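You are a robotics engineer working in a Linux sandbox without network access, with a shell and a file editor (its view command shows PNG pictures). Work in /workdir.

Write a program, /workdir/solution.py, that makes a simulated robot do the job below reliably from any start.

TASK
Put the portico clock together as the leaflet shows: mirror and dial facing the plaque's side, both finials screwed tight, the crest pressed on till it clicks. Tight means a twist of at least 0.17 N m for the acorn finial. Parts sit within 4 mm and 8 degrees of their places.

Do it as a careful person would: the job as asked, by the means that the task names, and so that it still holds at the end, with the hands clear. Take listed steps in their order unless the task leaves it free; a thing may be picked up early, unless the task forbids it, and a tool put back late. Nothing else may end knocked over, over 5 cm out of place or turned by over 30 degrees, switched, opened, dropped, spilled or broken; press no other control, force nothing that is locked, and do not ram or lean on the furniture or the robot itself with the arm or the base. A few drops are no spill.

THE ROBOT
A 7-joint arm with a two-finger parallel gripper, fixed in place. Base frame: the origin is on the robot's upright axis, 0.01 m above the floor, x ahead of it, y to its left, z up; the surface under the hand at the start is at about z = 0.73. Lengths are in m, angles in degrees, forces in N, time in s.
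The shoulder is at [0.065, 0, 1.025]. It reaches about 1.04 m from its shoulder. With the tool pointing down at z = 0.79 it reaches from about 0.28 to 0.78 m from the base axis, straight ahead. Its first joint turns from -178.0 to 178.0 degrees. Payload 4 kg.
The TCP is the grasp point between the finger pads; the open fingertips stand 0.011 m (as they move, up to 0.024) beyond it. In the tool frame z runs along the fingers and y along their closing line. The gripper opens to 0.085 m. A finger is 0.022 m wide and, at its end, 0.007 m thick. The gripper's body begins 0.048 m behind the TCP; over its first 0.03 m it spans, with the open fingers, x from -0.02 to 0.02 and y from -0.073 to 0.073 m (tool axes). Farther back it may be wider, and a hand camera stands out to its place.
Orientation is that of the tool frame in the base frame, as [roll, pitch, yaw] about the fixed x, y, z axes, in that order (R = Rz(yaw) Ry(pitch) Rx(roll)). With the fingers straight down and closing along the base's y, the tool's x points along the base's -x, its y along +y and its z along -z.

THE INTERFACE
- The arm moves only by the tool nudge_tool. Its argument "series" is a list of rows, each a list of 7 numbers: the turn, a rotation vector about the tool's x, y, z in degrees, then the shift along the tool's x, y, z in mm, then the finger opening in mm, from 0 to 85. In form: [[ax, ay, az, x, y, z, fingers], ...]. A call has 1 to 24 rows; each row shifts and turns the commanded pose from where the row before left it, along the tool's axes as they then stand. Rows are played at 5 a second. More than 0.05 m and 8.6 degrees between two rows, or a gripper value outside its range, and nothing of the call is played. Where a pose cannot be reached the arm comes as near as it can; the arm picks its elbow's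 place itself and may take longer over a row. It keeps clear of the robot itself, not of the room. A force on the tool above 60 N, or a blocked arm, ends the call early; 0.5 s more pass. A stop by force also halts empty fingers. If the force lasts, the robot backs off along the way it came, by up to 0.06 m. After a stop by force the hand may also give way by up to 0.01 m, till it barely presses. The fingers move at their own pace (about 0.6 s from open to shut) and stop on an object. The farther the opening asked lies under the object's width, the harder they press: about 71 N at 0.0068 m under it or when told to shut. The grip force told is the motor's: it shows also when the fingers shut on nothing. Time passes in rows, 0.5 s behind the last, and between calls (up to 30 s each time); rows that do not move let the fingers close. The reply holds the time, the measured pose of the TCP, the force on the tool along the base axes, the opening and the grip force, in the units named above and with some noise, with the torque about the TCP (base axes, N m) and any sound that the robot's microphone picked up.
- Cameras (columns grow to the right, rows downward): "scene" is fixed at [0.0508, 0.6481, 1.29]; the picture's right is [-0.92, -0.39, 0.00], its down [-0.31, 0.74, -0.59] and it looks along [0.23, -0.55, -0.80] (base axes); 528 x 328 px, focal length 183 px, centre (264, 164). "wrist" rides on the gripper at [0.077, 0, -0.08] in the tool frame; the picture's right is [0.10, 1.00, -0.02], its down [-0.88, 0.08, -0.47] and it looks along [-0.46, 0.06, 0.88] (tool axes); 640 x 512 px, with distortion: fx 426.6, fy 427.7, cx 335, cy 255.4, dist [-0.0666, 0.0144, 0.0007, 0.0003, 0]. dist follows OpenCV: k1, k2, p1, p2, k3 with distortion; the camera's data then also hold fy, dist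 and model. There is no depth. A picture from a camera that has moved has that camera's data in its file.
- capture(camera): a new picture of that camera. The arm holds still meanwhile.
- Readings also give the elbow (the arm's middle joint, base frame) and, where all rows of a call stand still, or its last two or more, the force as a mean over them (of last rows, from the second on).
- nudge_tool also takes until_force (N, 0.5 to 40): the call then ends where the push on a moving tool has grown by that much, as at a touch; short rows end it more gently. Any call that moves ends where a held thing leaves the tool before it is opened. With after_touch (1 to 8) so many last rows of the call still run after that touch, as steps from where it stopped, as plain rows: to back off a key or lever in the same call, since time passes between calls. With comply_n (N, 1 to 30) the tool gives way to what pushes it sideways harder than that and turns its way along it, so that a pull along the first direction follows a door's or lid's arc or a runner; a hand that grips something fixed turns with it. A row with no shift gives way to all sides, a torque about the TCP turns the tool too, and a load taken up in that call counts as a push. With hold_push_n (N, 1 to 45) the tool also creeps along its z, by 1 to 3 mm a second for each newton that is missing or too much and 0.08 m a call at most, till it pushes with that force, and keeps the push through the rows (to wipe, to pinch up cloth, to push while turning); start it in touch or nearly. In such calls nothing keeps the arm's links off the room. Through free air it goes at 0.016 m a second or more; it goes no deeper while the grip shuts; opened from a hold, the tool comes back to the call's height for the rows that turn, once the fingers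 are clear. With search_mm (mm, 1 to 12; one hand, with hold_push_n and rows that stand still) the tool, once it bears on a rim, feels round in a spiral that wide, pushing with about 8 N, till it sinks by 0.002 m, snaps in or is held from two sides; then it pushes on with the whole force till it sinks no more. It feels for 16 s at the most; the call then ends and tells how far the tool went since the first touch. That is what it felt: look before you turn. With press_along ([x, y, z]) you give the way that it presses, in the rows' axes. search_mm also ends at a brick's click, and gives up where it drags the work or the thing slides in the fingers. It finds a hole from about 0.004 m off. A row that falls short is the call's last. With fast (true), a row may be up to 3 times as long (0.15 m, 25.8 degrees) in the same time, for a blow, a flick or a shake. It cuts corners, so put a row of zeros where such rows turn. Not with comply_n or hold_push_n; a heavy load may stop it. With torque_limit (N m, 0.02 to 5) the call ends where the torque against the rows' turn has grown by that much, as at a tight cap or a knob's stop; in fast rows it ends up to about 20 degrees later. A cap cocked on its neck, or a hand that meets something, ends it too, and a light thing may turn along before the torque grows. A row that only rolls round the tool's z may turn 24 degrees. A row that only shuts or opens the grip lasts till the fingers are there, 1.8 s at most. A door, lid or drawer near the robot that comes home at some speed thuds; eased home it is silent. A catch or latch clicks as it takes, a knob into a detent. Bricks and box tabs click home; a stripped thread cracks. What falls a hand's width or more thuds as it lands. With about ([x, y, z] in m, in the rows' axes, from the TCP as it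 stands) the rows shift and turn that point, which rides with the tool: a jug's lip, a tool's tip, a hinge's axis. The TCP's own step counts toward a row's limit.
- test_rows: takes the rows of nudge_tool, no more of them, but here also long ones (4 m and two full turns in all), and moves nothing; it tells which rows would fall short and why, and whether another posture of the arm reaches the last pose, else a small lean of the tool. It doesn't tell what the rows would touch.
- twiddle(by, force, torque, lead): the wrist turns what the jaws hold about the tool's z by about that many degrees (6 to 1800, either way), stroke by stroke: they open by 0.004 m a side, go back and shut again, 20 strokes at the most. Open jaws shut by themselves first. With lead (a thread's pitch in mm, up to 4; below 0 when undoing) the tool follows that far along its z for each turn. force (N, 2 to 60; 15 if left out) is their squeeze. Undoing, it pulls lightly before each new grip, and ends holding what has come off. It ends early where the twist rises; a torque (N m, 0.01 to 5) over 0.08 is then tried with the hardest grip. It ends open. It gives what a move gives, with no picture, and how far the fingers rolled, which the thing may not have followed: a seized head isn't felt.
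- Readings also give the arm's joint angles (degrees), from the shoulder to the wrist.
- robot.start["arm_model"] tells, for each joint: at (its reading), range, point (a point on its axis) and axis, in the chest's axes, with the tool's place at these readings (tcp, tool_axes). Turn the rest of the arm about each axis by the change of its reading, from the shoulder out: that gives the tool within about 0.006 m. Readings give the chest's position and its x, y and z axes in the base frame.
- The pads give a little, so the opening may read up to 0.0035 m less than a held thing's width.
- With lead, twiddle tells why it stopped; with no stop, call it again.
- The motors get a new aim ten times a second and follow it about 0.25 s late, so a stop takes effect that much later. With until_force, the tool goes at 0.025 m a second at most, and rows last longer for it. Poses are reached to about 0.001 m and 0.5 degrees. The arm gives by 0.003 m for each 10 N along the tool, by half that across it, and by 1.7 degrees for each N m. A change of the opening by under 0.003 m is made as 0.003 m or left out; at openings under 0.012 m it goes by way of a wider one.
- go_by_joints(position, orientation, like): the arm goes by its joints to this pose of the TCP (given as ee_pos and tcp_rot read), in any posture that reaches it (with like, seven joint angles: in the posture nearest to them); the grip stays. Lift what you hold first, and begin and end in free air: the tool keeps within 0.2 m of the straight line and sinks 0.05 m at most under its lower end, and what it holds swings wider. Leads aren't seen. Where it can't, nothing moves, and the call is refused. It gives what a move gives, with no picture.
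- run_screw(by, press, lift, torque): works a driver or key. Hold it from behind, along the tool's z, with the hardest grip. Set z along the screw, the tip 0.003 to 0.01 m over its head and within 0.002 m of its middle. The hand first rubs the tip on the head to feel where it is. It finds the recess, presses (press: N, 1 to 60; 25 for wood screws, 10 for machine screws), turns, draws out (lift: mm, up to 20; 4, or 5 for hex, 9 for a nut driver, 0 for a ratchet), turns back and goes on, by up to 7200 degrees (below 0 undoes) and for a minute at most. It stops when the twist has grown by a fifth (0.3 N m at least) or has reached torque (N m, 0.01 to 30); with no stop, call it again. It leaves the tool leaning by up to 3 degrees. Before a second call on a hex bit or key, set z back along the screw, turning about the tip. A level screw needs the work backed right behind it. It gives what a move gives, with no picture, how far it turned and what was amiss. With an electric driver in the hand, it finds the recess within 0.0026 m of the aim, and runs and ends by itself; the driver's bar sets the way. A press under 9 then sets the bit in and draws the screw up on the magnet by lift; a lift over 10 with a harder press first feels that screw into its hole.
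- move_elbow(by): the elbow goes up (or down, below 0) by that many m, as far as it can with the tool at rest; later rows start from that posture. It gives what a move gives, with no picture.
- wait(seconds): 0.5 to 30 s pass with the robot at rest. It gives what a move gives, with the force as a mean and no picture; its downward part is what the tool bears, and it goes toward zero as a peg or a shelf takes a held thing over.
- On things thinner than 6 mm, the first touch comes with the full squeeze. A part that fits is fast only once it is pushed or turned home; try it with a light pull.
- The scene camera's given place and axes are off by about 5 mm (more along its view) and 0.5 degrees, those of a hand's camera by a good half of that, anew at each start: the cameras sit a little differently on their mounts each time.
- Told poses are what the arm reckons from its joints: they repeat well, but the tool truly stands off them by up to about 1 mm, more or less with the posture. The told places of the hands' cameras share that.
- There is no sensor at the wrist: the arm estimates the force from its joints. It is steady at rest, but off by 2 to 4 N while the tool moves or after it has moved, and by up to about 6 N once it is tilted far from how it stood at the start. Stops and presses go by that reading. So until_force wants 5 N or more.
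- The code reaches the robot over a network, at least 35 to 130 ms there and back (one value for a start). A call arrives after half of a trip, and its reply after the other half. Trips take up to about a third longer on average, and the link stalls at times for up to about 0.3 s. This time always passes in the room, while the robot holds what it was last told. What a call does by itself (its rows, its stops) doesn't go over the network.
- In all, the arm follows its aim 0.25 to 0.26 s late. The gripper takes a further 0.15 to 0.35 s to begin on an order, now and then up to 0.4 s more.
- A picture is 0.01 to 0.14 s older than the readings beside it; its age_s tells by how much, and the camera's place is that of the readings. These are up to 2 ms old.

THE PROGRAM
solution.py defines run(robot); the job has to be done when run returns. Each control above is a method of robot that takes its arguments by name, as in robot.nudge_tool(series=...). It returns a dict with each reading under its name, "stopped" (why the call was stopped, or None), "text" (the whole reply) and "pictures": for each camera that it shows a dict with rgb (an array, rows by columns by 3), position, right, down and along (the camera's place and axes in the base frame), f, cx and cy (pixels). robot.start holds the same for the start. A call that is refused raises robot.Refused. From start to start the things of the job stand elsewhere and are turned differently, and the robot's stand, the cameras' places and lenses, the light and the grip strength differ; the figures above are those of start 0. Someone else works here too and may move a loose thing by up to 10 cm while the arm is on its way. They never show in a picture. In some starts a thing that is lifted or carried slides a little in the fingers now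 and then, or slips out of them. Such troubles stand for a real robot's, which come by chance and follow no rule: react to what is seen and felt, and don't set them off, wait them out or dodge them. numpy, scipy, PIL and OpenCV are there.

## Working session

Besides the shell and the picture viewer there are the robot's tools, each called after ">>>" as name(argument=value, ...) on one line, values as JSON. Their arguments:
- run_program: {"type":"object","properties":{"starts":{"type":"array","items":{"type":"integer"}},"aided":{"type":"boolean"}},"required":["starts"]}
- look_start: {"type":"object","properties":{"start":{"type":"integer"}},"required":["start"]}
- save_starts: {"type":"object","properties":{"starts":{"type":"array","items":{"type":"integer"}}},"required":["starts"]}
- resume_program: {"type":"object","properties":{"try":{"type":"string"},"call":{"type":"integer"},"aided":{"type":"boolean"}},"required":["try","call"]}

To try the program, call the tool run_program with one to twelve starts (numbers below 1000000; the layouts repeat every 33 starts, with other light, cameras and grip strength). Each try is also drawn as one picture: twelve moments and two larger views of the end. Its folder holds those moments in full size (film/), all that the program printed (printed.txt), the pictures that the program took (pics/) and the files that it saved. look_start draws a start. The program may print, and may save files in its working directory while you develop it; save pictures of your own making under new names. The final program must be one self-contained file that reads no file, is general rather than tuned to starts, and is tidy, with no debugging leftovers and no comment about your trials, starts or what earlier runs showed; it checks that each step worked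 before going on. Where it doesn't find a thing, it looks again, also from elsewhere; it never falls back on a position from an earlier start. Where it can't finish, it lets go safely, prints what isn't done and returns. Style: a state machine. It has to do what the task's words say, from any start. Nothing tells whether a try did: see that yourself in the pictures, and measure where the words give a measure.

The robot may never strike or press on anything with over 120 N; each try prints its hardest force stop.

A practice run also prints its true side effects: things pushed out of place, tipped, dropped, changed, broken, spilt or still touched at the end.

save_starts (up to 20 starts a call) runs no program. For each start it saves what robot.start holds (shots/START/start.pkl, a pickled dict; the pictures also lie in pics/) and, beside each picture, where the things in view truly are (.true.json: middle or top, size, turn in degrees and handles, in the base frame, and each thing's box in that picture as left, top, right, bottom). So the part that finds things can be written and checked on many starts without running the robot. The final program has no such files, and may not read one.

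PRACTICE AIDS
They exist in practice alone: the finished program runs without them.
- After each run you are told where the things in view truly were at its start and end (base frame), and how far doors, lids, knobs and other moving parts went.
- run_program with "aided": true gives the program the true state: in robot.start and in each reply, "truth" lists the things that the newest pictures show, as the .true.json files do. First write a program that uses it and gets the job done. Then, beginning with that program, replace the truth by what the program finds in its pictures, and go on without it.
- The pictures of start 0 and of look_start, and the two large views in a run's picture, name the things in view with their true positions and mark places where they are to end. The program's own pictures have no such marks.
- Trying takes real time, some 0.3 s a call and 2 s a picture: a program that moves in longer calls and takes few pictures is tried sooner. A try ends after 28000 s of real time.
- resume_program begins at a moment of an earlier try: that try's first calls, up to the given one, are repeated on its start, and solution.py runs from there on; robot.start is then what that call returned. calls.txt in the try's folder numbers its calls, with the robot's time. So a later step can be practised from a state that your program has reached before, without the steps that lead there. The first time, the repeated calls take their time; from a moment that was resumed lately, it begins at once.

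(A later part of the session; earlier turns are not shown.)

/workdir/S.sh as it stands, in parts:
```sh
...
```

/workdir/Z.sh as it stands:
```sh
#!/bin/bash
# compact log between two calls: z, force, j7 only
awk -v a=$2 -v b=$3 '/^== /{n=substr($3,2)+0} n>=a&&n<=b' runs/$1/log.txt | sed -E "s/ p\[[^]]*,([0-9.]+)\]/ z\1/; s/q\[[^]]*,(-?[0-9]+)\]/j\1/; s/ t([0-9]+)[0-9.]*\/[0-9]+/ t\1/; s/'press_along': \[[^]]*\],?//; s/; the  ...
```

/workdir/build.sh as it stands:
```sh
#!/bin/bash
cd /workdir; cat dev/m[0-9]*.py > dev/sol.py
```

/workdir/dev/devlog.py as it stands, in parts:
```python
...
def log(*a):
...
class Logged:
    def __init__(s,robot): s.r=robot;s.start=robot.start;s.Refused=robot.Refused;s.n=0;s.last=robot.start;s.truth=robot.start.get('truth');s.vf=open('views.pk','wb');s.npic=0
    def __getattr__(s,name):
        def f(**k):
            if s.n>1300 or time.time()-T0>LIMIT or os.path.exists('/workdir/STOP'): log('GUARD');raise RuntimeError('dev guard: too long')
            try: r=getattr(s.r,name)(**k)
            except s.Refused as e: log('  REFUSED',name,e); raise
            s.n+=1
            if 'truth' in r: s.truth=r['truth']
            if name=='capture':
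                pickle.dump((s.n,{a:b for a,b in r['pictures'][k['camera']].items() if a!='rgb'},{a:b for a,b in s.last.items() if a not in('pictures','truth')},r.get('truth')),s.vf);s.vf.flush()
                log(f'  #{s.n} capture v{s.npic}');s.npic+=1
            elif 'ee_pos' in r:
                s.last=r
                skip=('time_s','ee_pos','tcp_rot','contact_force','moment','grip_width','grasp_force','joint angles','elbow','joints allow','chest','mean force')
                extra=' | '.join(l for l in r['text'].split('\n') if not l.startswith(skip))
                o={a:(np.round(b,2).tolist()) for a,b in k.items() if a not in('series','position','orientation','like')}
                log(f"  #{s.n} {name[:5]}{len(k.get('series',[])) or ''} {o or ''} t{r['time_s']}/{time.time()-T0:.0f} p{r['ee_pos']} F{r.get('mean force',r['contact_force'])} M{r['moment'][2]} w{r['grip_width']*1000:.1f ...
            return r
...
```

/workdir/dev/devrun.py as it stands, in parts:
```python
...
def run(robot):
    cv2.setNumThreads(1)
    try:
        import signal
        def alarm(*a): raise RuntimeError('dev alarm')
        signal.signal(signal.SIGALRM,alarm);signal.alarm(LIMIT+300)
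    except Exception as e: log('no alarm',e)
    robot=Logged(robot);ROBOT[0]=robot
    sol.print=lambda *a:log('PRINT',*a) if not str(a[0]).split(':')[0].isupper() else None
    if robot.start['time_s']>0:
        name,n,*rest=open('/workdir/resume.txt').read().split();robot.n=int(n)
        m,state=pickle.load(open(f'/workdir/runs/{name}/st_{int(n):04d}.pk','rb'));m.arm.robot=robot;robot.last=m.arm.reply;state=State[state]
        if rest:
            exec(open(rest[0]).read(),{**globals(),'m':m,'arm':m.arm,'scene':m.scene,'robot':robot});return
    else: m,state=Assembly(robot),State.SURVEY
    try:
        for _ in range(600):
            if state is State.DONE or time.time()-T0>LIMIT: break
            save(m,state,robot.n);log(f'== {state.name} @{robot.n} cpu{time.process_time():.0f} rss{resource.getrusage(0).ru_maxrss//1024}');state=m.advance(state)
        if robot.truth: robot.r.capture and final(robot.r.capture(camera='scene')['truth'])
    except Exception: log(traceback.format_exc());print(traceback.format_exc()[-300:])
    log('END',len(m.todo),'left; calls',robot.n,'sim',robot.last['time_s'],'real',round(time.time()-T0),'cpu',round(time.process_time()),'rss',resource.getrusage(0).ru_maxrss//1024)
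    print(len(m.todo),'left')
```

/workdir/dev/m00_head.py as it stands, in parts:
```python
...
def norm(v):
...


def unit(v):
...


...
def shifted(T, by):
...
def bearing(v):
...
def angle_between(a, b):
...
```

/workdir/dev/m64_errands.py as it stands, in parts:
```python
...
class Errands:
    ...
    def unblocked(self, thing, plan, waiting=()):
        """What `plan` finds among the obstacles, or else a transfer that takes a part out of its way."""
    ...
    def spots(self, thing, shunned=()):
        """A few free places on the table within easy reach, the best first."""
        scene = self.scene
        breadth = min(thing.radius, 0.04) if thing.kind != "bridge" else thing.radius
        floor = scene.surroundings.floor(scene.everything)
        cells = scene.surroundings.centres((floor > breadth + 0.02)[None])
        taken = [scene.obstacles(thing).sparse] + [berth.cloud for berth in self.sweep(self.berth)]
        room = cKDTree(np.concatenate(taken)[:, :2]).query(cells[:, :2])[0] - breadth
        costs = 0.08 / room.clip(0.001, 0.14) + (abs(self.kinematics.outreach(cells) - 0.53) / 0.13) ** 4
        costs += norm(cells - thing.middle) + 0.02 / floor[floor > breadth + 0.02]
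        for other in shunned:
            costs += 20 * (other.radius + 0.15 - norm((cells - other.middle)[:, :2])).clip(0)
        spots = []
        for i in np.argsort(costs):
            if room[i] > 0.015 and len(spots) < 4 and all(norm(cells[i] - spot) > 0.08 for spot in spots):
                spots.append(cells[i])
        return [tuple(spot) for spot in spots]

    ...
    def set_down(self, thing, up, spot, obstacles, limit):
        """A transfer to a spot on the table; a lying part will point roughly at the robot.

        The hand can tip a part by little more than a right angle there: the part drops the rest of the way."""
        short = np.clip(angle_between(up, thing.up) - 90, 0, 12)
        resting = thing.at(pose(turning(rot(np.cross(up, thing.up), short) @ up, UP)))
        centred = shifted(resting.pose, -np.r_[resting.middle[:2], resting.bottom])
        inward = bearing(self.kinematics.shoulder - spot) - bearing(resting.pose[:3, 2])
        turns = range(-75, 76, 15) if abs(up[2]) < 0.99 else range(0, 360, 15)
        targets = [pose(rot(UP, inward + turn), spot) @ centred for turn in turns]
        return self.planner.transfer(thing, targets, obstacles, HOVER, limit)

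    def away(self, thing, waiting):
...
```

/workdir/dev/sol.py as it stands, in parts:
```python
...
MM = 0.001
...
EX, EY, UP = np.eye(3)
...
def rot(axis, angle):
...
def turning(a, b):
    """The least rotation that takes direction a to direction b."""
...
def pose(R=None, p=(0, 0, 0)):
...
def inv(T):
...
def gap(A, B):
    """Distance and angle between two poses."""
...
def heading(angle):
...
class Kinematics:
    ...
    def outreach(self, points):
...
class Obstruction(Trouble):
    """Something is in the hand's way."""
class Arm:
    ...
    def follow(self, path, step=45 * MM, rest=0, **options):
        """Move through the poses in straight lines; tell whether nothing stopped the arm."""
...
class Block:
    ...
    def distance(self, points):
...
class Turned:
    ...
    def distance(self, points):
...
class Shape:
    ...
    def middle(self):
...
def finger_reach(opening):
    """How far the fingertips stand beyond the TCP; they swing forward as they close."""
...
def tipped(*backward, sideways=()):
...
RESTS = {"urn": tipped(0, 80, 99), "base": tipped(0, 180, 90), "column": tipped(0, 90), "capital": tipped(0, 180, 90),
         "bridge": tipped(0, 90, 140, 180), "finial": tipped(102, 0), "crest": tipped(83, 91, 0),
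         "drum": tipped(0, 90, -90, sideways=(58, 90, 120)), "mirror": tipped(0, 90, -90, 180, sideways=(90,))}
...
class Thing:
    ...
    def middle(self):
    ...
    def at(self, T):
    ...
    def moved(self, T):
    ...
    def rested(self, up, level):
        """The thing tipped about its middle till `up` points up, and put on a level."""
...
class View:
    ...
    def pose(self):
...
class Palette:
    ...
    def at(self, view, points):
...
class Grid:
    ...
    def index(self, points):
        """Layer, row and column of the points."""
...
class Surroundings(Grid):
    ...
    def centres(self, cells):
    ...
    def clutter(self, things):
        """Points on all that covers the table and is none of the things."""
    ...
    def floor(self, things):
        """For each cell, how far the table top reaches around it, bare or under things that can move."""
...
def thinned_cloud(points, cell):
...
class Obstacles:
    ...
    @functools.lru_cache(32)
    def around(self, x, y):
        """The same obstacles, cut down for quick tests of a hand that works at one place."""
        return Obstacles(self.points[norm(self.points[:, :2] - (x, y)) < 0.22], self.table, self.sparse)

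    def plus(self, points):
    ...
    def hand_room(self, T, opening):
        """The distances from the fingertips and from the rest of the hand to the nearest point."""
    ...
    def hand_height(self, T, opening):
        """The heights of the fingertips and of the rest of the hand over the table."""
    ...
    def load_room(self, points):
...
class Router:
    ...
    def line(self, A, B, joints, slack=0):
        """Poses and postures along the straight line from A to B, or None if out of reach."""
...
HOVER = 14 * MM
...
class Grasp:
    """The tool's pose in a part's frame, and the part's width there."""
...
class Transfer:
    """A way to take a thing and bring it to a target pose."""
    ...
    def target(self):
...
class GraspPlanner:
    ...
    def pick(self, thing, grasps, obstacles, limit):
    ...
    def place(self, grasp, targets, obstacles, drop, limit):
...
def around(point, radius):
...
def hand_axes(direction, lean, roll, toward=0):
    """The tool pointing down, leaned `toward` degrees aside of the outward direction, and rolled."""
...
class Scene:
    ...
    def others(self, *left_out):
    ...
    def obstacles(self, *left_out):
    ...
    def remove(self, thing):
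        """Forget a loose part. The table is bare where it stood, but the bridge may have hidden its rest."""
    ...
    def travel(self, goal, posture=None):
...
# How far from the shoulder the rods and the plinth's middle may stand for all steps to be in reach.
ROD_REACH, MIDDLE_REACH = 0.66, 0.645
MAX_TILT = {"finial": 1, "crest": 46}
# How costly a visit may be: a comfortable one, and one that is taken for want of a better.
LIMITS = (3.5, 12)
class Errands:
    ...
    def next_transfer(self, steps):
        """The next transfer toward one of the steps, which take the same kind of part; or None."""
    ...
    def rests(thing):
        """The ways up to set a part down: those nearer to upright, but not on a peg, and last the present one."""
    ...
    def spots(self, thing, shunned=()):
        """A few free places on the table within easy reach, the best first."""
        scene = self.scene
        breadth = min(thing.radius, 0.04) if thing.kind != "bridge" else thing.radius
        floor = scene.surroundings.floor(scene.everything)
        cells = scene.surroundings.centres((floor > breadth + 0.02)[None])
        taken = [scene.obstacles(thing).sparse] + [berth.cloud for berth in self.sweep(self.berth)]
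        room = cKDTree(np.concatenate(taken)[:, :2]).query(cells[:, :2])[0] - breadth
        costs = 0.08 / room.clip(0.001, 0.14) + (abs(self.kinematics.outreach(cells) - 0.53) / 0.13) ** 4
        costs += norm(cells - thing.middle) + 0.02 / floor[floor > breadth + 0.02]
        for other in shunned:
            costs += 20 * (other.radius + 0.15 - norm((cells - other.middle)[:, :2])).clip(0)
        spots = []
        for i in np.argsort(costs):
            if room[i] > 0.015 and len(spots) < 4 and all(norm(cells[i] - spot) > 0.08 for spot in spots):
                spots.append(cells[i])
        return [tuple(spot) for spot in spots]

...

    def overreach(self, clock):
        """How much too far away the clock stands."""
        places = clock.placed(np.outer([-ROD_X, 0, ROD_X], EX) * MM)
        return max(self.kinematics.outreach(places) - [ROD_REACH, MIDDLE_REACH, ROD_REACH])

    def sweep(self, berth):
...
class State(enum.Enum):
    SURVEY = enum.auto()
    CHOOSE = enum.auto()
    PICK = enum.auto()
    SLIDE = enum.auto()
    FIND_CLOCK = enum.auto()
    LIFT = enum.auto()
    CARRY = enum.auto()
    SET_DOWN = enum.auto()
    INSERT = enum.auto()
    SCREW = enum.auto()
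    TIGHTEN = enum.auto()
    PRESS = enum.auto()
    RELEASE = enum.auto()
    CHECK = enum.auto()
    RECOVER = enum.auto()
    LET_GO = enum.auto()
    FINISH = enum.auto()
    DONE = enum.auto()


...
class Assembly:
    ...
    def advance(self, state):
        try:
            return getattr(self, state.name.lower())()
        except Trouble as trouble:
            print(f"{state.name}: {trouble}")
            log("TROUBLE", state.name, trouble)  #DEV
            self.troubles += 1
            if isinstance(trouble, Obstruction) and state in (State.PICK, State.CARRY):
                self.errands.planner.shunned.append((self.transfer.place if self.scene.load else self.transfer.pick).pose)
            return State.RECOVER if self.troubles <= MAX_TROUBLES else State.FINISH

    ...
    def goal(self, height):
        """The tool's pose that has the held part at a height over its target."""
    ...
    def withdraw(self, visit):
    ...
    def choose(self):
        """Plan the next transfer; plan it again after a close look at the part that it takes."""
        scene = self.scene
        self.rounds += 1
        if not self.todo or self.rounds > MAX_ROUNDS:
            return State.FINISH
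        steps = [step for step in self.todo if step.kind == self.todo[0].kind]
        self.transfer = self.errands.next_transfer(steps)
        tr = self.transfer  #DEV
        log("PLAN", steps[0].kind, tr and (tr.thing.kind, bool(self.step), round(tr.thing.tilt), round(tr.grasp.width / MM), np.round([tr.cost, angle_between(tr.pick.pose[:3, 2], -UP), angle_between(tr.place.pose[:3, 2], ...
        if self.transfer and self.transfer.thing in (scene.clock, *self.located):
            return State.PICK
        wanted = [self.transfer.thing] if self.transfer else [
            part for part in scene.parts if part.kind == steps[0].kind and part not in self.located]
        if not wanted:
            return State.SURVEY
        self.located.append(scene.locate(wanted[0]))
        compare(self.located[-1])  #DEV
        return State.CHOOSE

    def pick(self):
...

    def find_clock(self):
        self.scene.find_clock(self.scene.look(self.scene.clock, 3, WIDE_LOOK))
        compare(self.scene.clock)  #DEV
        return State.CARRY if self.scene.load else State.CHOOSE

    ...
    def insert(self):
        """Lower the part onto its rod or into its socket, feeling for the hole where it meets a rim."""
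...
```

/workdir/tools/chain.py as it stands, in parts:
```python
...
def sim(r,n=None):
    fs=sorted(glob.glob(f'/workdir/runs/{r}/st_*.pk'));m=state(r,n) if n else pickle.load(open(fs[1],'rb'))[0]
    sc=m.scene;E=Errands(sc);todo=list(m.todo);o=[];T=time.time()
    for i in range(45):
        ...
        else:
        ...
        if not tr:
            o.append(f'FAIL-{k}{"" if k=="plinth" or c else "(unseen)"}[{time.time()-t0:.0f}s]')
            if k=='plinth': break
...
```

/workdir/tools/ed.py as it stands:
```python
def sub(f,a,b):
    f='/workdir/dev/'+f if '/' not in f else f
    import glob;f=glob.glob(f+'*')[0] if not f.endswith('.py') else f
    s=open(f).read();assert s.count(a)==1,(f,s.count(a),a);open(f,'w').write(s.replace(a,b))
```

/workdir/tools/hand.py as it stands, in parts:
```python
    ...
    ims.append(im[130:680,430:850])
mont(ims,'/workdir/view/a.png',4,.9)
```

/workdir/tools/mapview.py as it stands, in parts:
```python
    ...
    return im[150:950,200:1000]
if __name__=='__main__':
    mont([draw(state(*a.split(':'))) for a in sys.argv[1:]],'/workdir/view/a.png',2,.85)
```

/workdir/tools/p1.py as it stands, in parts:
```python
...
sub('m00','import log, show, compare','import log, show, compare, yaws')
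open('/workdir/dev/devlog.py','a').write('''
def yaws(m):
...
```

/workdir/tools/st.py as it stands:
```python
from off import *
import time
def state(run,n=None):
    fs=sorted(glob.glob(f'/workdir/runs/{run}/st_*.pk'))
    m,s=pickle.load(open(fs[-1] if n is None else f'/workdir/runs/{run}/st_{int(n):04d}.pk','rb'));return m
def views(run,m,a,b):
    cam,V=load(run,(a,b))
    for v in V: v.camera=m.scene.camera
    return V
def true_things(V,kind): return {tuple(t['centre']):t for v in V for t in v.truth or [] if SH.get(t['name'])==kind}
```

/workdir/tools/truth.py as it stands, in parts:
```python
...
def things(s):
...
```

```bash
cd /workdir/tools && cat > fall.py <<'E'
"""offline: can the planner recover parts that fell along their way? usage: fall.py seed kinds"""
from st import *
import sol,collections
sol.log=lambda *a:None
def carries(pref):
    out=[]
    for f in sorted(glob.glob(f'/workdir/runs/{pref}*/log.txt')):
        k=None
        for l in open(f):
            if l.startswith('PLAN'): k=l.split()[1] if 'True' in l else None
            if l.startswith('== CARRY') and k: out.append((f.split('/')[-2],int(l.split()[2][1:]),k));k=None
    return out
def fallen(run,n,seed):
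    rng=np.random.default_rng([seed,n]);m=state(run,n);sc=m.scene;tr=m.transfer;kind=tr.thing.kind;sc.load=None
    up=RESTS[kind][rng.integers(kind in('urn','crest','mirror','drum'),len(RESTS[kind])-2*(kind=='mirror')) if kind!='crest' else 0]
    t=tr.thing.at(pose(rot(UP,rng.uniform(0,360))@turning(up,UP)))
    p=tr.thing.middle+rng.uniform()*(tr.target[:3,3]-tr.thing.middle)+rng.normal(0,.04,3)
    t=t.moved(pose(None,np.r_[(p-t.middle)[:2],sc.table-t.bottom]))
    ob=sc.obstacles();d=heading(rng.uniform(0,360))
    while ob.load_room(t.cloud)<2.5*MM or any(o.distance(t.cloud).min()<0 for o in sc.everything): t=t.moved(pose(None,2*MM*d))
    sc.things.insert(0,t);return m,t
def chain(m):
    sc=m.scene;steps=[s for s in m.todo if s.kind==m.todo[0].kind];out=[]
    for i in range(7):
        tr=m.errands.next_transfer(steps)
        if tr is None: return False,out
        out.append(('~' if tr.grasp.width==0 else '')+tr.thing.kind[:3]+str(round(tr.thing.tilt)))
        if tr.step: return True,out
        new=tr.thing.at(tr.target)
        if tr.thing is sc.clock: sc.clock=new;continue
        sc.remove(tr.thing);sc.things.insert(0,new.rested(m.errands.rests(new)[-1],sc.table))
    return False,out
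if __name__=='__main__':
    seed=int(sys.argv[1]);kinds=sys.argv[2].split(',') if len(sys.argv)>2 else RESTS
    for run,n,k in carries('021'):
        if k not in kinds: continue
        m,t=fallen(run,n,seed);t0=time.time()
        near=min(m.scene.others(t),key=lambda o:o.distance(t.cloud).min());d=near.distance(t.cloud).min()
        ok,out=chain(m)
        print('OK ' if ok else 'BAD',run,n,k,round(t.tilt),near.kind.replace(' ','_'),round(d*1e3),'r',m.scene.kinematics.outreach(t.middle).round(2),' '.join(out),f'{time.time()-t0:.0f}s',flush=True)
E
export OMP_NUM_THREADS=1 OPENBLAS_NUM_THREADS=1; (timeout 550 python fall.py 1 urn,mirror,base,column,bridge > /tmp/f1.txt 2>&1 & timeout 550 python fall.py 1 capital,finial,drum,crest > /tmp/f2.txt 2>&1; wait); cat /tmp/f1.txt /tmp/f2.txt | awk '{print $1,$4,$5}' | sort -k2 | uniq -c | awk '{printf "%s %s%s:%s; ",$2,$3,$4,$1}'; echo; grep -hv ^OK /tmp/f1.txt /tmp/f2.txt | cut -c14- | head -50
```

```text
OK base0:9; OK base180:6; BAD base90:1; OK base90:2; OK bridge0:2; BAD bridge140:2; OK bridge140:1; OK bridge180:1; OK bridge90:2; OK capital0:8; OK capital180:5; BAD capital90:1; OK capital90:4; OK column0:5; OK column90:13; OK crest83:7; OK drum120:1; OK drum58:1; OK drum90:5; BAD finial0:1; OK finial0:7; BAD finial102:2; OK finial102:5; OK mirror180:2; BAD mirror90:3; OK mirror90:4; OK urn80:3; OK urn99:6; 
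135 93 mirror 90 mirror_holder 4 r 0.75  1s
136 94 mirror 90 plinth 2 r 0.73  1s
136 166 base 90 plinth 11 r 0.7  4s
136 290 bridge 140 finial 301 r 1.17  0s
137 300 bridge 140 plinth 3 r 0.54  10s
139 91 mirror 90 plinth 4 r 0.6  1s
134 449 finial 102 plinth 4 r 0.71  1s
136 394 finial 0 plinth 4 r 0.68  11s
139 254 capital 90 plinth 4 r 0.54  2s
139 403 finial 102 plinth 2 r 0.64  2s
```

```bash
cd /workdir/tools && cat > p2.py <<'E'
from ed import sub
sub('m64','''    def overreach(self, clock):''','''    def shove(self, thing):
        """A push with the fingertips that takes a low part, which can't be gripped where it lies, into the open."""
        obstacles, cloud, best, budget = self.scene.obstacles(thing), thing.cloud, None, LIMITS[1]
        walls = cKDTree(obstacles.points[obstacles.points[:, 2] > thing.bottom + 4 * MM, :2])
        start, tight = obstacles.plus(cloud).around(*thing.middle[:2]), obstacles.load_room(cloud + 4 * MM * UP)

        def awkwardness(shift):
            room = walls.query((cloud + shift)[:, :2])[0].min()
            return 0.08 / (room + 0.01) + abs(self.kinematics.outreach(thing.middle + shift) - EASY_REACH) / 0.05

        shifts = [length * heading(direction) for length in (0.03, 0.06) for direction in range(0, 360, 10)]
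        shifts = [shift for shift in shifts if awkwardness(shift) < awkwardness(0) - 0.5 and np.ptp(cloud[:, 2]) < 0.06]
        for shift in sorted(shifts, key=awkwardness):
            cost, way = awkwardness(shift), np.linspace(0, shift, 9)
            if cost > budget - 1 or min(obstacles.load_room(cloud + by + 4 * MM * UP) for by in way) < min(0.7 * tight, 3 * MM):
                continue
            for (lean, toward), roll in itertools.product(
                    [(0, 0), *itertools.product((20, 40), range(0, 360, 45))], range(0, 360, 90)):
                T = pose(hand_axes(bearing(shift), lean, roll, toward), thing.middle)
                T = shifted(T, -finger_reach(0) * T[:3, 2] + (((cloud - thing.middle) @ unit(shift)).min() - 18 * MM) * unit(shift))
                T = shifted(T, (thing.bottom + 3 * MM - obstacles.table - obstacles.hand_height(T, 0)[0]) * UP)
                visit = self.planner.visit(T, 0, 0, start, budget - cost - lean / 40)
                if visit and self.scene.router.line(T, shifted(T, shift), visit.posture) and all(
                        min(obstacles.around(*thing.middle[:2]).hand_room(shifted(T, by), visit.opening)) > MM for by in way):
                    budget = cost + lean / 40 + visit.cost
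                    best = Transfer(thing, Grasp(inv(thing.pose) @ T, 0), visit, replace(visit, pose=shifted(T, shift)), budget)
        return best

    def overreach(self, clock):''')
sub('m64','''ROD_REACH, MIDDLE_REACH = 0.66, 0.645
''','''ROD_REACH, MIDDLE_REACH = 0.66, 0.645
EASY_REACH = 0.53
''')
sub('m64','outreach(cells) - 0.53)','outreach(cells) - EASY_REACH)')
sub('m70','''        if not wanted:
            return State.SURVEY
''','''        if not wanted:
            shoves = (self.errands.shove(part) for part in scene.parts if part.kind == steps[0].kind)
            self.transfer = next(filter(None, shoves), None)
            return State.SHOVE if self.transfer else State.SURVEY
''')
sub('m70','''    SLIDE = enum.auto()
''','''    SLIDE = enum.auto()
    SHOVE = enum.auto()
''')
sub('m70','''    def find_clock(self):''','''    def shove(self):
        arm, scene, transfer = self.arm, self.scene, self.transfer
        self.located, arm.opening = [], transfer.pick.opening
        scene.travel(transfer.pick.standoff, transfer.pick.posture)
        pushed = arm.follow([transfer.pick.pose, transfer.place.pose], step=4 * MM, until_force=10)
        self.withdraw(transfer.pick)
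        if not pushed:
            raise Obstruction(f"the fingers met something while they pushed the {transfer.thing.kind}")
        scene.remove(transfer.thing)
        scene.things.insert(0, transfer.thing.at(transfer.target))
        return State.CHOOSE

    def find_clock(self):''')
sub('m70','state in (State.PICK, State.CARRY)','state in (State.PICK, State.SHOVE, State.CARRY)')
sub('/workdir/tools/fall.py','''        if tr is None: return''','''        tr=tr or next(filter(None,(m.errands.shove(p) for p in sc.parts if p.kind==steps[0].kind)),None)
        if tr is None: return''')
E
python p2.py; ../build.sh; cat > t6.py <<'E'
from fall import *
for l in [l for f in sys.argv[2:] for l in open(f) if l.startswith('BAD')]:
    run,n=l.split()[1:3];m,t=fallen(run,int(n),int(sys.argv[1]));t0=time.time();print(l[13:].strip(),chain(m),round(time.time()-t0),flush=True)
E
export OMP_NUM_THREADS=1 OPENBLAS_NUM_THREADS=1; python t6.py 1 /tmp/f1.txt & python t6.py 1 /tmp/f2.txt; wait
```

```text
135 93 mirror 90 mirror_holder 4 r 0.75  1s (True, ['~mir90', 'mir90']) 2
136 94 mirror 90 plinth 2 r 0.73  1s (True, ['~mir90', 'col0', 'mir90']) 5
134 449 finial 102 plinth 4 r 0.71  1s (False, ['~fin102']) 26
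136 166 base 90 plinth 11 r 0.7  4s (False, ['~bas90']) 20
136 290 bridge 140 finial 301 r 1.17  0s (False, []) 1
136 394 finial 0 plinth 4 r 0.68  11s (True, ['~fin0', 'fin0']) 23
137 300 bridge 140 plinth 3 r 0.54  10s (False, ['~bri140']) 33
139 91 mirror 90 plinth 4 r 0.6  1s (True, ['~mir90', 'col0', 'mir90']) 4
139 254 capital 90 plinth 4 r 0.54  2s (True, ['~cap90', 'dru0', 'cap90']) 35
139 403 finial 102 plinth 2 r 0.64  2s (False, ['~fin102']) 77
```

```bash
cd /workdir/tools && cat > plot.py <<'E'
from st import *
def plot(m,marks=(),centre=None,span=.5,size=450):
    sc=m.scene;c=(centre if centre is not None else sc.clock.middle)[:2];im=np.full((size,size,3),255,np.uint8)
    def px(p): return np.int32(((np.atleast_2d(p)[:,:2]-c)/span*[1,-1]+.5)*size)
    def dots(p,col,r=1):
        for q in px(p): cv2.circle(im,tuple(map(int,q)),r,col,-1)
    S=sc.surroundings;dots(S.centres((S.floor(sc.everything)>0)[None]),(225,235,225),int(size/span*.006))
    cl=S.clutter(sc.everything)
    for lo,col in((0,(200,170,255)),(.03,(120,80,255)),(.1,(0,0,160))): dots(cl[cl[:,2]>sc.table+lo],col,2)
    for t in sc.everything: dots(t.cloud,(60,120,160) if t.kind in HOLDERS else (90,90,90),0)
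    for t,col in zip(marks,[(255,0,0),(0,160,0),(0,160,255)]): dots(t,col,0)
    for t in sc.things: cv2.putText(im,t.kind[:3],tuple(map(int,px(t.middle)[0]+[8,-8])),0,.4,(0,0,0))
    for r in(.4,.53,.7,.85): cv2.circle(im,tuple(map(int,px(sc.kinematics.shoulder)[0])),int(r/span*size),(200,200,120))
    return im
def save(ims,cols=3):
    ims=list(ims)+[255+0*ims[0]]*(-len(ims)%cols)
    cv2.imwrite('/workdir/view/a.png',np.vstack([np.hstack(ims[i:i+cols]) for i in range(0,len(ims),cols)]))
E
cat > t7.py <<'E'
from fall import *
from plot import *
ims=[]
for run,n in(('134',449),('136',166),('139',403)):
    m,t=fallen('021_start'+run,n,1);tr=m.errands.shove(t)
    ims.append(plot(m,[t.cloud,t.at(tr.target).cloud],t.middle));print(tr.cost,tr.pick.cost,angle_between(tr.pick.pose[:3,2],-UP))
save(ims)
E
python t7.py
```

```text
7.881828734756885 0.9266723327207869 40.00000000000001
8.836655668045779 2.2497735135103736 19.999999999999993
8.81057134762103 1.4210544348993437 40.000000000000014
```

View /workdir/view/a.png

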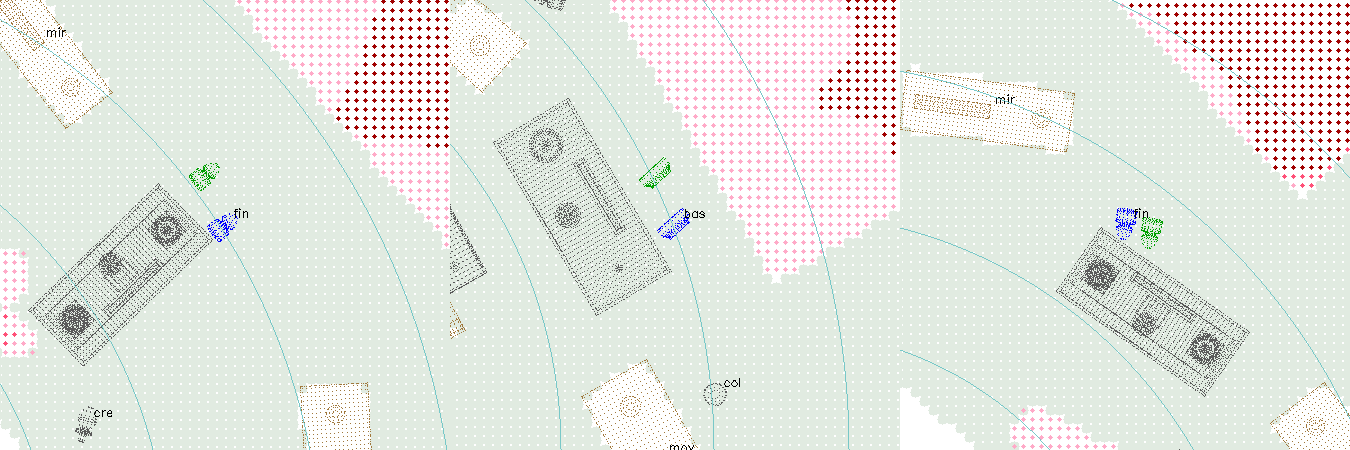

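```bash
cd /workdir/tools && cat > p3.py <<'E'
s=open('/workdir/dev/m64_errands.py').read()
a=s.index('    def shove(self, thing):');b=s.index('    def overreach(self')
s=s[:a]+'''    def shove(self, thing):
        """A push that takes a low part, which can't be gripped where it lies, into the open; or None."""
        obstacles = self.scene.obstacles(thing).around(*thing.middle[:2])
        walls = obstacles.points[obstacles.points[:, 2] > thing.bottom + 4 * MM] - thing.bottom * UP
        raised = thing.cloud + 4 * MM * UP
        footprint, least = cKDTree(raised[:, :2]), min(0.7 * obstacles.load_room(raised), 3 * MM)

        def awkwardness(shift):
            steepness = (walls[:, 2].clip(max=0.12) + 0.03) / (footprint.query((walls - shift)[:, :2])[0] + 0.01)
            return steepness.max(initial=0) + (abs(self.kinematics.outreach(thing.middle + shift) - EASY_REACH) / 0.18) ** 3

        shifts = [length * heading(direction) for length in (0.03, 0.06, 0.1) for direction in range(0, 360, 10)]
        for shift in sorted(shifts, key=awkwardness):
            if awkwardness(shift) > awkwardness(0) - 0.4:
                break
            free = all(obstacles.load_room(raised + by) > least for by in np.linspace(0, shift, 12))
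            transfer = free and self.planner.push(thing, shift, obstacles, LIMITS[1])
            if transfer:
                return transfer
        return None

'''+s[b:]
open('/workdir/dev/m64_errands.py','w').write(s)
s=open('/workdir/dev/m52_grasp.py').read().rstrip('\n')+'''

    def push(self, thing, shift, obstacles, budget):
        """The cheapest way to shift a thing with the nearly shut fingertips, or None."""
        crowded, best = obstacles.plus(thing.cloud), None
        behind = thing.middle + (((thing.cloud - thing.middle) @ unit(shift)).min() - 18 * MM) * unit(shift)
        for (lean, toward), roll in itertools.product(
                [(0, 0), *itertools.product((20, 40), range(0, 360, 45))], range(0, 360, 90)):
            R = hand_axes(bearing(shift), lean, roll, toward)
            T = pose(R, behind - finger_reach(0) * R[:, 2])
            T = shifted(T, (thing.bottom + 3 * MM - obstacles.table - obstacles.hand_height(T, 0)[0]) * UP)
            roomy = all(min(obstacles.hand_room(shifted(T, by), 8 * MM)) > MM for by in np.linspace(0, shift, 8))
            visit = roomy and self.visit(T, 0, 0, crowded, budget - lean / 40)
            if visit and self.router.line(T, shifted(T, shift), visit.posture):
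                budget = visit.cost + lean / 40
                best = Transfer(thing, Grasp(inv(thing.pose) @ T, 0), visit, replace(visit, pose=shifted(T, shift)), budget)
        return best


'''
open('/workdir/dev/m52_grasp.py','w').write(s)
E
python p3.py; ../build.sh; export OMP_NUM_THREADS=1 OPENBLAS_NUM_THREADS=1; python t6.py 1 /tmp/f1.txt & python t6.py 1 /tmp/f2.txt; wait
```

```text
135 93 mirror 90 mirror_holder 4 r 0.75  1s (True, ['~mir90', 'mir90']) 2
136 94 mirror 90 plinth 2 r 0.73  1s (True, ['~mir90', 'col0', 'mir90']) 4
136 166 base 90 plinth 11 r 0.7  4s (False, []) 16
136 290 bridge 140 finial 301 r 1.17  0s (False, []) 1
137 300 bridge 140 plinth 3 r 0.54  10s (False, ['~bri140']) 21
134 449 finial 102 plinth 4 r 0.71  1s (False, ['~fin102', '~fin102']) 44
139 91 mirror 90 plinth 4 r 0.6  1s (False, []) 2
136 394 finial 0 plinth 4 r 0.68  11s (True, ['~fin0', 'fin0', 'fin0']) 21
139 254 capital 90 plinth 4 r 0.54  2s (False, ['~cap90']) 23
139 403 finial 102 plinth 2 r 0.64  2s (False, ['~fin102']) 51
```

```bash
cd /workdir/tools && cat > t7.py <<'E'
from fall import *
from plot import *
ims=[]
for run,n in(('137',300),('139',254),('139',91)):
    m,t=fallen('021_start'+run,n,1);tr=m.errands.shove(t)
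    ims.append(plot(m,[t.cloud]+([t.at(tr.target).cloud] if tr else []),t.middle));print(tr and (tr.cost,tr.pick.cost,angle_between(tr.pick.pose[:3,2],-UP)))
save(ims)
E
python t7.py
```

```text
(np.float64(2.4329129305690835), np.float64(1.9329129305690835), 19.999999999999993)
(np.float64(1.9314764286025345), np.float64(1.4314764286025345), 19.999999999999993)
None
```

View /workdir/view/a.png

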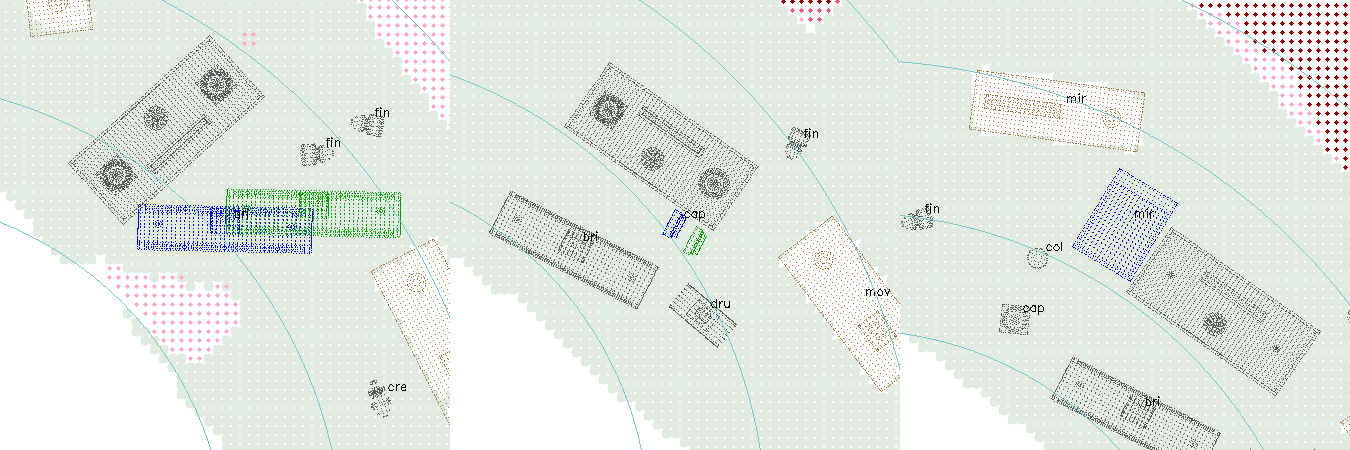

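```bash
cd /workdir/tools && cat > p3.py <<'E'
from ed import sub
s=open('/workdir/dev/m64_errands.py').read()
a=s.index('    def shove(self, thing):');b=s.index('    def overreach(self')
s=s[:a]+'''    def shove(self, kind):
        """A push on a part that can't be gripped where it lies, or else on the clock beside it; or None."""
        scene = self.scene
        plans = (self.unblocked(pushed, functools.partial(self.push_apart, part, pushed))
                 for part in scene.parts if part.kind == kind for pushed in (part, scene.clock))
        return next(filter(None, plans), None)

    def push_apart(self, part, pushed, obstacles):
        """The push that leaves the part the least hemmed in, if there is one that helps."""
        scene, obstacles = self.scene, obstacles.around(*pushed.middle[:2], 0.22 + pushed.radius)
        walls = thinned_cloud(obstacles.points if pushed is part else pushed.cloud, 5 * MM) - part.bottom * UP
        walls, footprint = walls[walls[:, 2] > 4 * MM], cKDTree(part.cloud[:, :2])
        body, floor = thinned_cloud(pushed.cloud, 3 * MM) + 4 * MM * UP, scene.surroundings.floor(scene.everything)
        least = min(0.7 * obstacles.load_room(body), 3 * MM)

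        def awkwardness(shift):
            moved = pushed.moved(pose(None, shift))
            apart = footprint.query((walls - shift if pushed is part else walls + shift)[:, :2])[0]
            far = abs(self.kinematics.outreach(moved.middle) - EASY_REACH) / 0.18
            barred = floor[scene.surroundings.index(moved.middle)[1:]] < 0.04 or (pushed is not part and self.overreach(moved) > 0)
            return ((walls[:, 2].clip(max=0.12) + 0.03) / (apart + 0.01)).max(initial=0) + far ** 3 + 9 * barred * shift.any()

        shifts = [length * heading(direction) for length in (0.03, 0.06, 0.1) for direction in range(0, 360, 10)]
        for shift in sorted(shifts, key=awkwardness):
            if awkwardness(shift) > awkwardness(0 * shift) - 0.4:
                break
            free = all(obstacles.load_room(body + by) > least for by in np.linspace(shift, 0, 12))
            transfer = free and self.planner.push(pushed, shift, obstacles, LIMITS[1])
            if transfer:
                return transfer
        return None

'''+s[b:]
open('/workdir/dev/m64_errands.py','w').write(s)
sub('m50','''    def around(self, x, y):''','''    def around(self, x, y, radius=0.22):''')
sub('m50','''- (x, y)) < 0.22]''','''- (x, y)) < radius]''')
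sub('m70','''            shoves = (self.errands.shove(part) for part in scene.parts if part.kind == steps[0].kind)
            self.transfer = next(filter(None, shoves), None)
''','''            self.transfer = self.errands.shove(steps[0].kind)
''')
sub('m70','''        if not pushed:
            raise Obstruction(f"the fingers met something while they pushed the {transfer.thing.kind}")
''','''        scene.clock_lost = transfer.thing is scene.clock
        if not pushed:
            raise Obstruction(f"the fingers met something while they pushed the {transfer.thing.kind}")
        if scene.clock_lost:
            scene.clock = scene.clock.at(transfer.target)
            return State.FIND_CLOCK
''')
sub('m52','''        behind = thing.middle + (((thing.cloud - thing.middle) @ unit(shift)).min() - 18 * MM) * unit(shift)
''','''        ahead, aside, _ = ((thing.cloud - thing.middle) @ rot(UP, bearing(shift))).T
        behind = thing.middle + (ahead[abs(aside) < 16 * MM].min() - 18 * MM) * unit(shift)
''')
sub('m64','''min(thing.radius, 0.04) if thing.kind != "bridge" else thing.radius''','''min(thing.radius, 0.05)''')
sub('m64','''        return self.planner.transfer(thing, targets, obstacles, HOVER, limit)
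''','''        targets = [T for T in targets if obstacles.load_room(thing.at(T).cloud) > 10 * MM]
        return self.planner.transfer(thing, targets, obstacles, HOVER, limit) if targets else None
''')
sub('/workdir/tools/fall.py','''next(filter(None,(m.errands.shove(p) for p in sc.parts if p.kind==steps[0].kind)),None)''','m.errands.shove(steps[0].kind)')
E
python p3.py; ../build.sh; export OMP_NUM_THREADS=1 OPENBLAS_NUM_THREADS=1; python t6.py 1 /tmp/f1.txt & python t6.py 1 /tmp/f2.txt; wait
```

```text
135 93 mirror 90 mirror_holder 4 r 0.75  1s (True, ['~mir90', 'mir90']) 2
136 94 mirror 90 plinth 2 r 0.73  1s (True, ['~mir90', 'col0', 'mir90']) 5
136 166 base 90 plinth 11 r 0.7  4s (True, ['~pli0', 'bas90', 'bas90']) 30
136 290 bridge 140 finial 301 r 1.17  0s (False, []) 2
137 300 bridge 140 plinth 3 r 0.54  10s (True, ['bri140', 'bri90']) 1
139 91 mirror 90 plinth 4 r 0.6  1s (True, ['col0', '~mir90', 'mir90']) 6
134 449 finial 102 plinth 4 r 0.71  1s (True, ['~fin102', '~fin102', '~pli0', 'fin102', 'fin102', 'fin0']) 48
136 394 finial 0 plinth 4 r 0.68  11s (True, ['~fin0', 'fin0', 'fin0']) 17
139 254 capital 90 plinth 4 r 0.54  2s (True, ['~cap90', 'dru0', '~cap90', 'cap90']) 32
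139 403 finial 102 plinth 2 r 0.64  2s (True, ['~fin102', '~pli0', 'fin102', 'fin102', 'fin0']) 91
```

```bash
cd /workdir/tools && cat > p4.py <<'E'
from ed import sub
sub('/workdir/dev/devlog.py','''            try: r=getattr(s.r,name)(**k)
''','''            if s.drop is not None and name=='nudge_tool':
                if s.drop<len(k['series']):
                    j=s.drop;s.drop=None;rows=[list(r) for r in k['series'][:j+3]];o=rows[0][6]
                    for r in rows[j:]: r[6]=min(85,o+19)
                    log('DROPPED');f(series=rows+[[0]*6+[rows[-1][6]]]);r=dict(f(series=[[0]*6+[o]]*2));r['stopped']='the held thing left the tool';return r
                s.drop-=len(k['series'])
            try: r=getattr(s.r,name)(**k)
''')
sub('/workdir/dev/devlog.py','s.npic=0','s.npic=0;s.drop=None')
sub('/workdir/dev/devrun.py','''            save(m,state,robot.n);''','''            robot.drop=None
            if DROPS and state is State.CARRY and len(dropped)<int(DROPS[1]) and m.transfer.thing.kind not in dropped and rng.uniform()<float(DROPS[0])*(1+(m.transfer.thing.kind in('urn','mirror','bridge','drum','crest'))):
                try: n=int(norm((m.arm.pose-m.goal(0))[:3,3])/.028)+8
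                except Exception: n=10
                robot.drop=int(rng.integers(0,n));dropped.append(m.transfer.thing.kind)
            save(m,state,robot.n);''')
sub('/workdir/dev/devrun.py','''    robot=Logged(robot);''','''    DROPS=os.path.exists('/workdir/DROPS') and open('/workdir/DROPS').read().split();dropped=[];rng=np.random.default_rng()
    robot=Logged(robot);''')
E
python p4.py; cd ..; sed -i 's/|GONE|/|GONE|DROPPED|/' S.sh
cd tools; cat > t7.py <<'E'
from plot import *
ims=[]
for run,n,k in(('132',587,'crest'),('140',100,'mirror'),('143',133,'base')):
    m=state('021_start'+run,n);t=m.transfer.thing if m.transfer else [p for p in m.scene.parts if p.kind==k][0]
    print(t.middle,t.tilt,t.bottom-m.scene.table)
    ims.append(plot(m,[t.cloud],t.middle))
save(ims)
E
python t7.py; cd ..; ./Z.sh 021_start132 578 586 120 | grep -v '  #'; ./Z.sh 021_start140 80 99 120 | grep -v '  #'
```

```text
[0.4  0.36 0.74] 83.0 0.0
[0.34 0.78 0.8 ] 180.0 0.014124279655853944
[0.35 0.1  0.74] 0.0 0.0
== CHOOSE @580
PLAN crest None
   truth crest [0.2, -0.3, 1.3] tilt 83.0 83 yaw 44.3 44.0 
== LIFT @83
== CARRY @84
slip -0.1 0.6 | [-0.7,-0.8,-1.6,0.5,-0.5,-0.0] 0.65 was 0.58
   truth urn [0.2, 0.4, 0.0] tilt 0.0 1 yaw 148.4 114.0 
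clock 0.72 [-0.0,0.1,0.0,0.0,0.0,0.0]
   truth plinth [0.3, 0.7, 0.5] tilt 0.0 0 yaw -91.5 -91.0 
== INSERT @86
entered -6.5 aside 0.1
seated at -0.3
== RELEASE @90
== CHECK @92
clock 0.72 [0.1,0.2,0.0,0.0,0.0,-0.1]
glimpse [0.3,-0.4,0.0,0.0,0.0,0.8] 0.8
   truth urn [0.6, 0.1, -0.2] tilt 0.0 0 yaw 148.5 114.0 
== CHOOSE @93
PLAN mirror ('mirror', False, 0, 75, [6.0, 25.0, 25.0, 0.7, 0.3])
   truth mirror [0.3, 0.3, -0.7] tilt 180.0 0 yaw -33.5 147.0 
```

View /workdir/view/a.png

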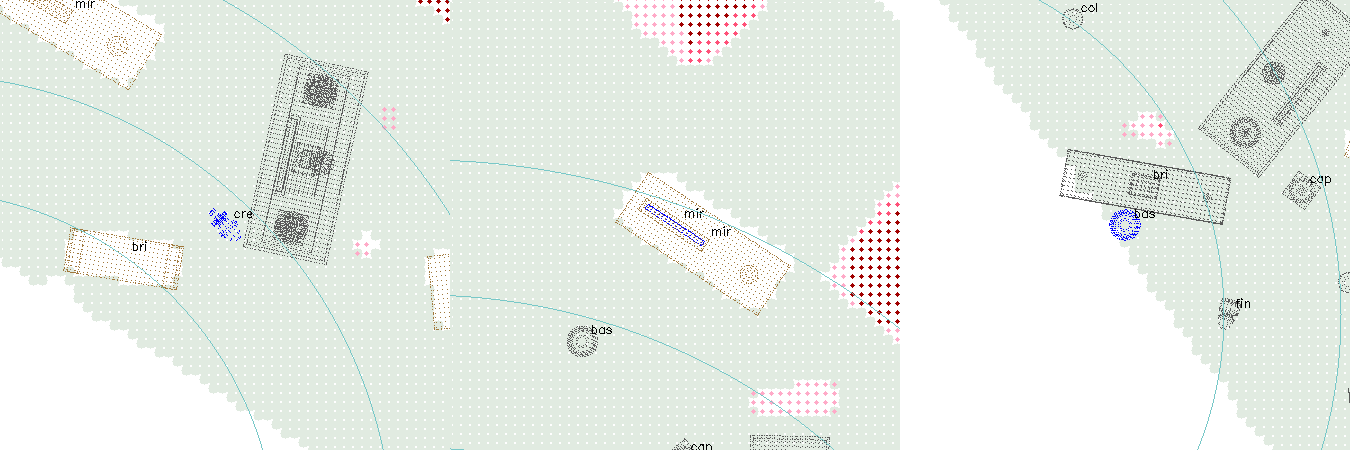

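```bash
cd /workdir/tools && cat > p5.py <<'E'
from ed import sub
sub('m22','tipped(0, 90, -90, 180, sideways=(90,))','tipped(0, 90, -90, sideways=(90,))')
sub('m36','''            yield thing, merit - guesses[guess]
''','''            strayed = min((gap(thing.pose, hint.pose)[0] for hint in self.hints if hint.kind == kind), default=0)
            yield thing, merit - guesses[guess] - 0.2 * min(strayed, 0.15) * (kind == "mirror")
''')
sub('m64','''        return [thing for thing in self.scene.things if norm(thing.middle - berth[:3, 3]) < 0.25 + thing.radius
                and min(apart(clock, thing) for clock in self.sweep(berth)) <= min(12 * MM, 0.9 * apart(self.scene.clock, thing))]
''','''        def needed(thing):
            return min((40 if thing.kind in LATE else 12) * MM, 0.9 * apart(self.scene.clock, thing))

        return [thing for thing in self.scene.things if norm(thing.middle - berth[:3, 3]) < 0.25 + thing.radius
                and min(apart(clock, thing) for clock in self.sweep(berth)) <= needed(thing)]
''')
sub('m64','''EASY_REACH = 0.53
''','''EASY_REACH = 0.53
LATE = ("finial", "drum", "crest")  # taken when the clock already stands tall
''')
E
python p5.py; cd ..; ./build.sh; echo "0.13 3" > DROPS; cat solution.py
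```

```text
import sys,os;os.environ['OMP_NUM_THREADS']=os.environ['OPENBLAS_NUM_THREADS']='1';sys.path.insert(0,'/workdir/dev')
from devrun import run
```

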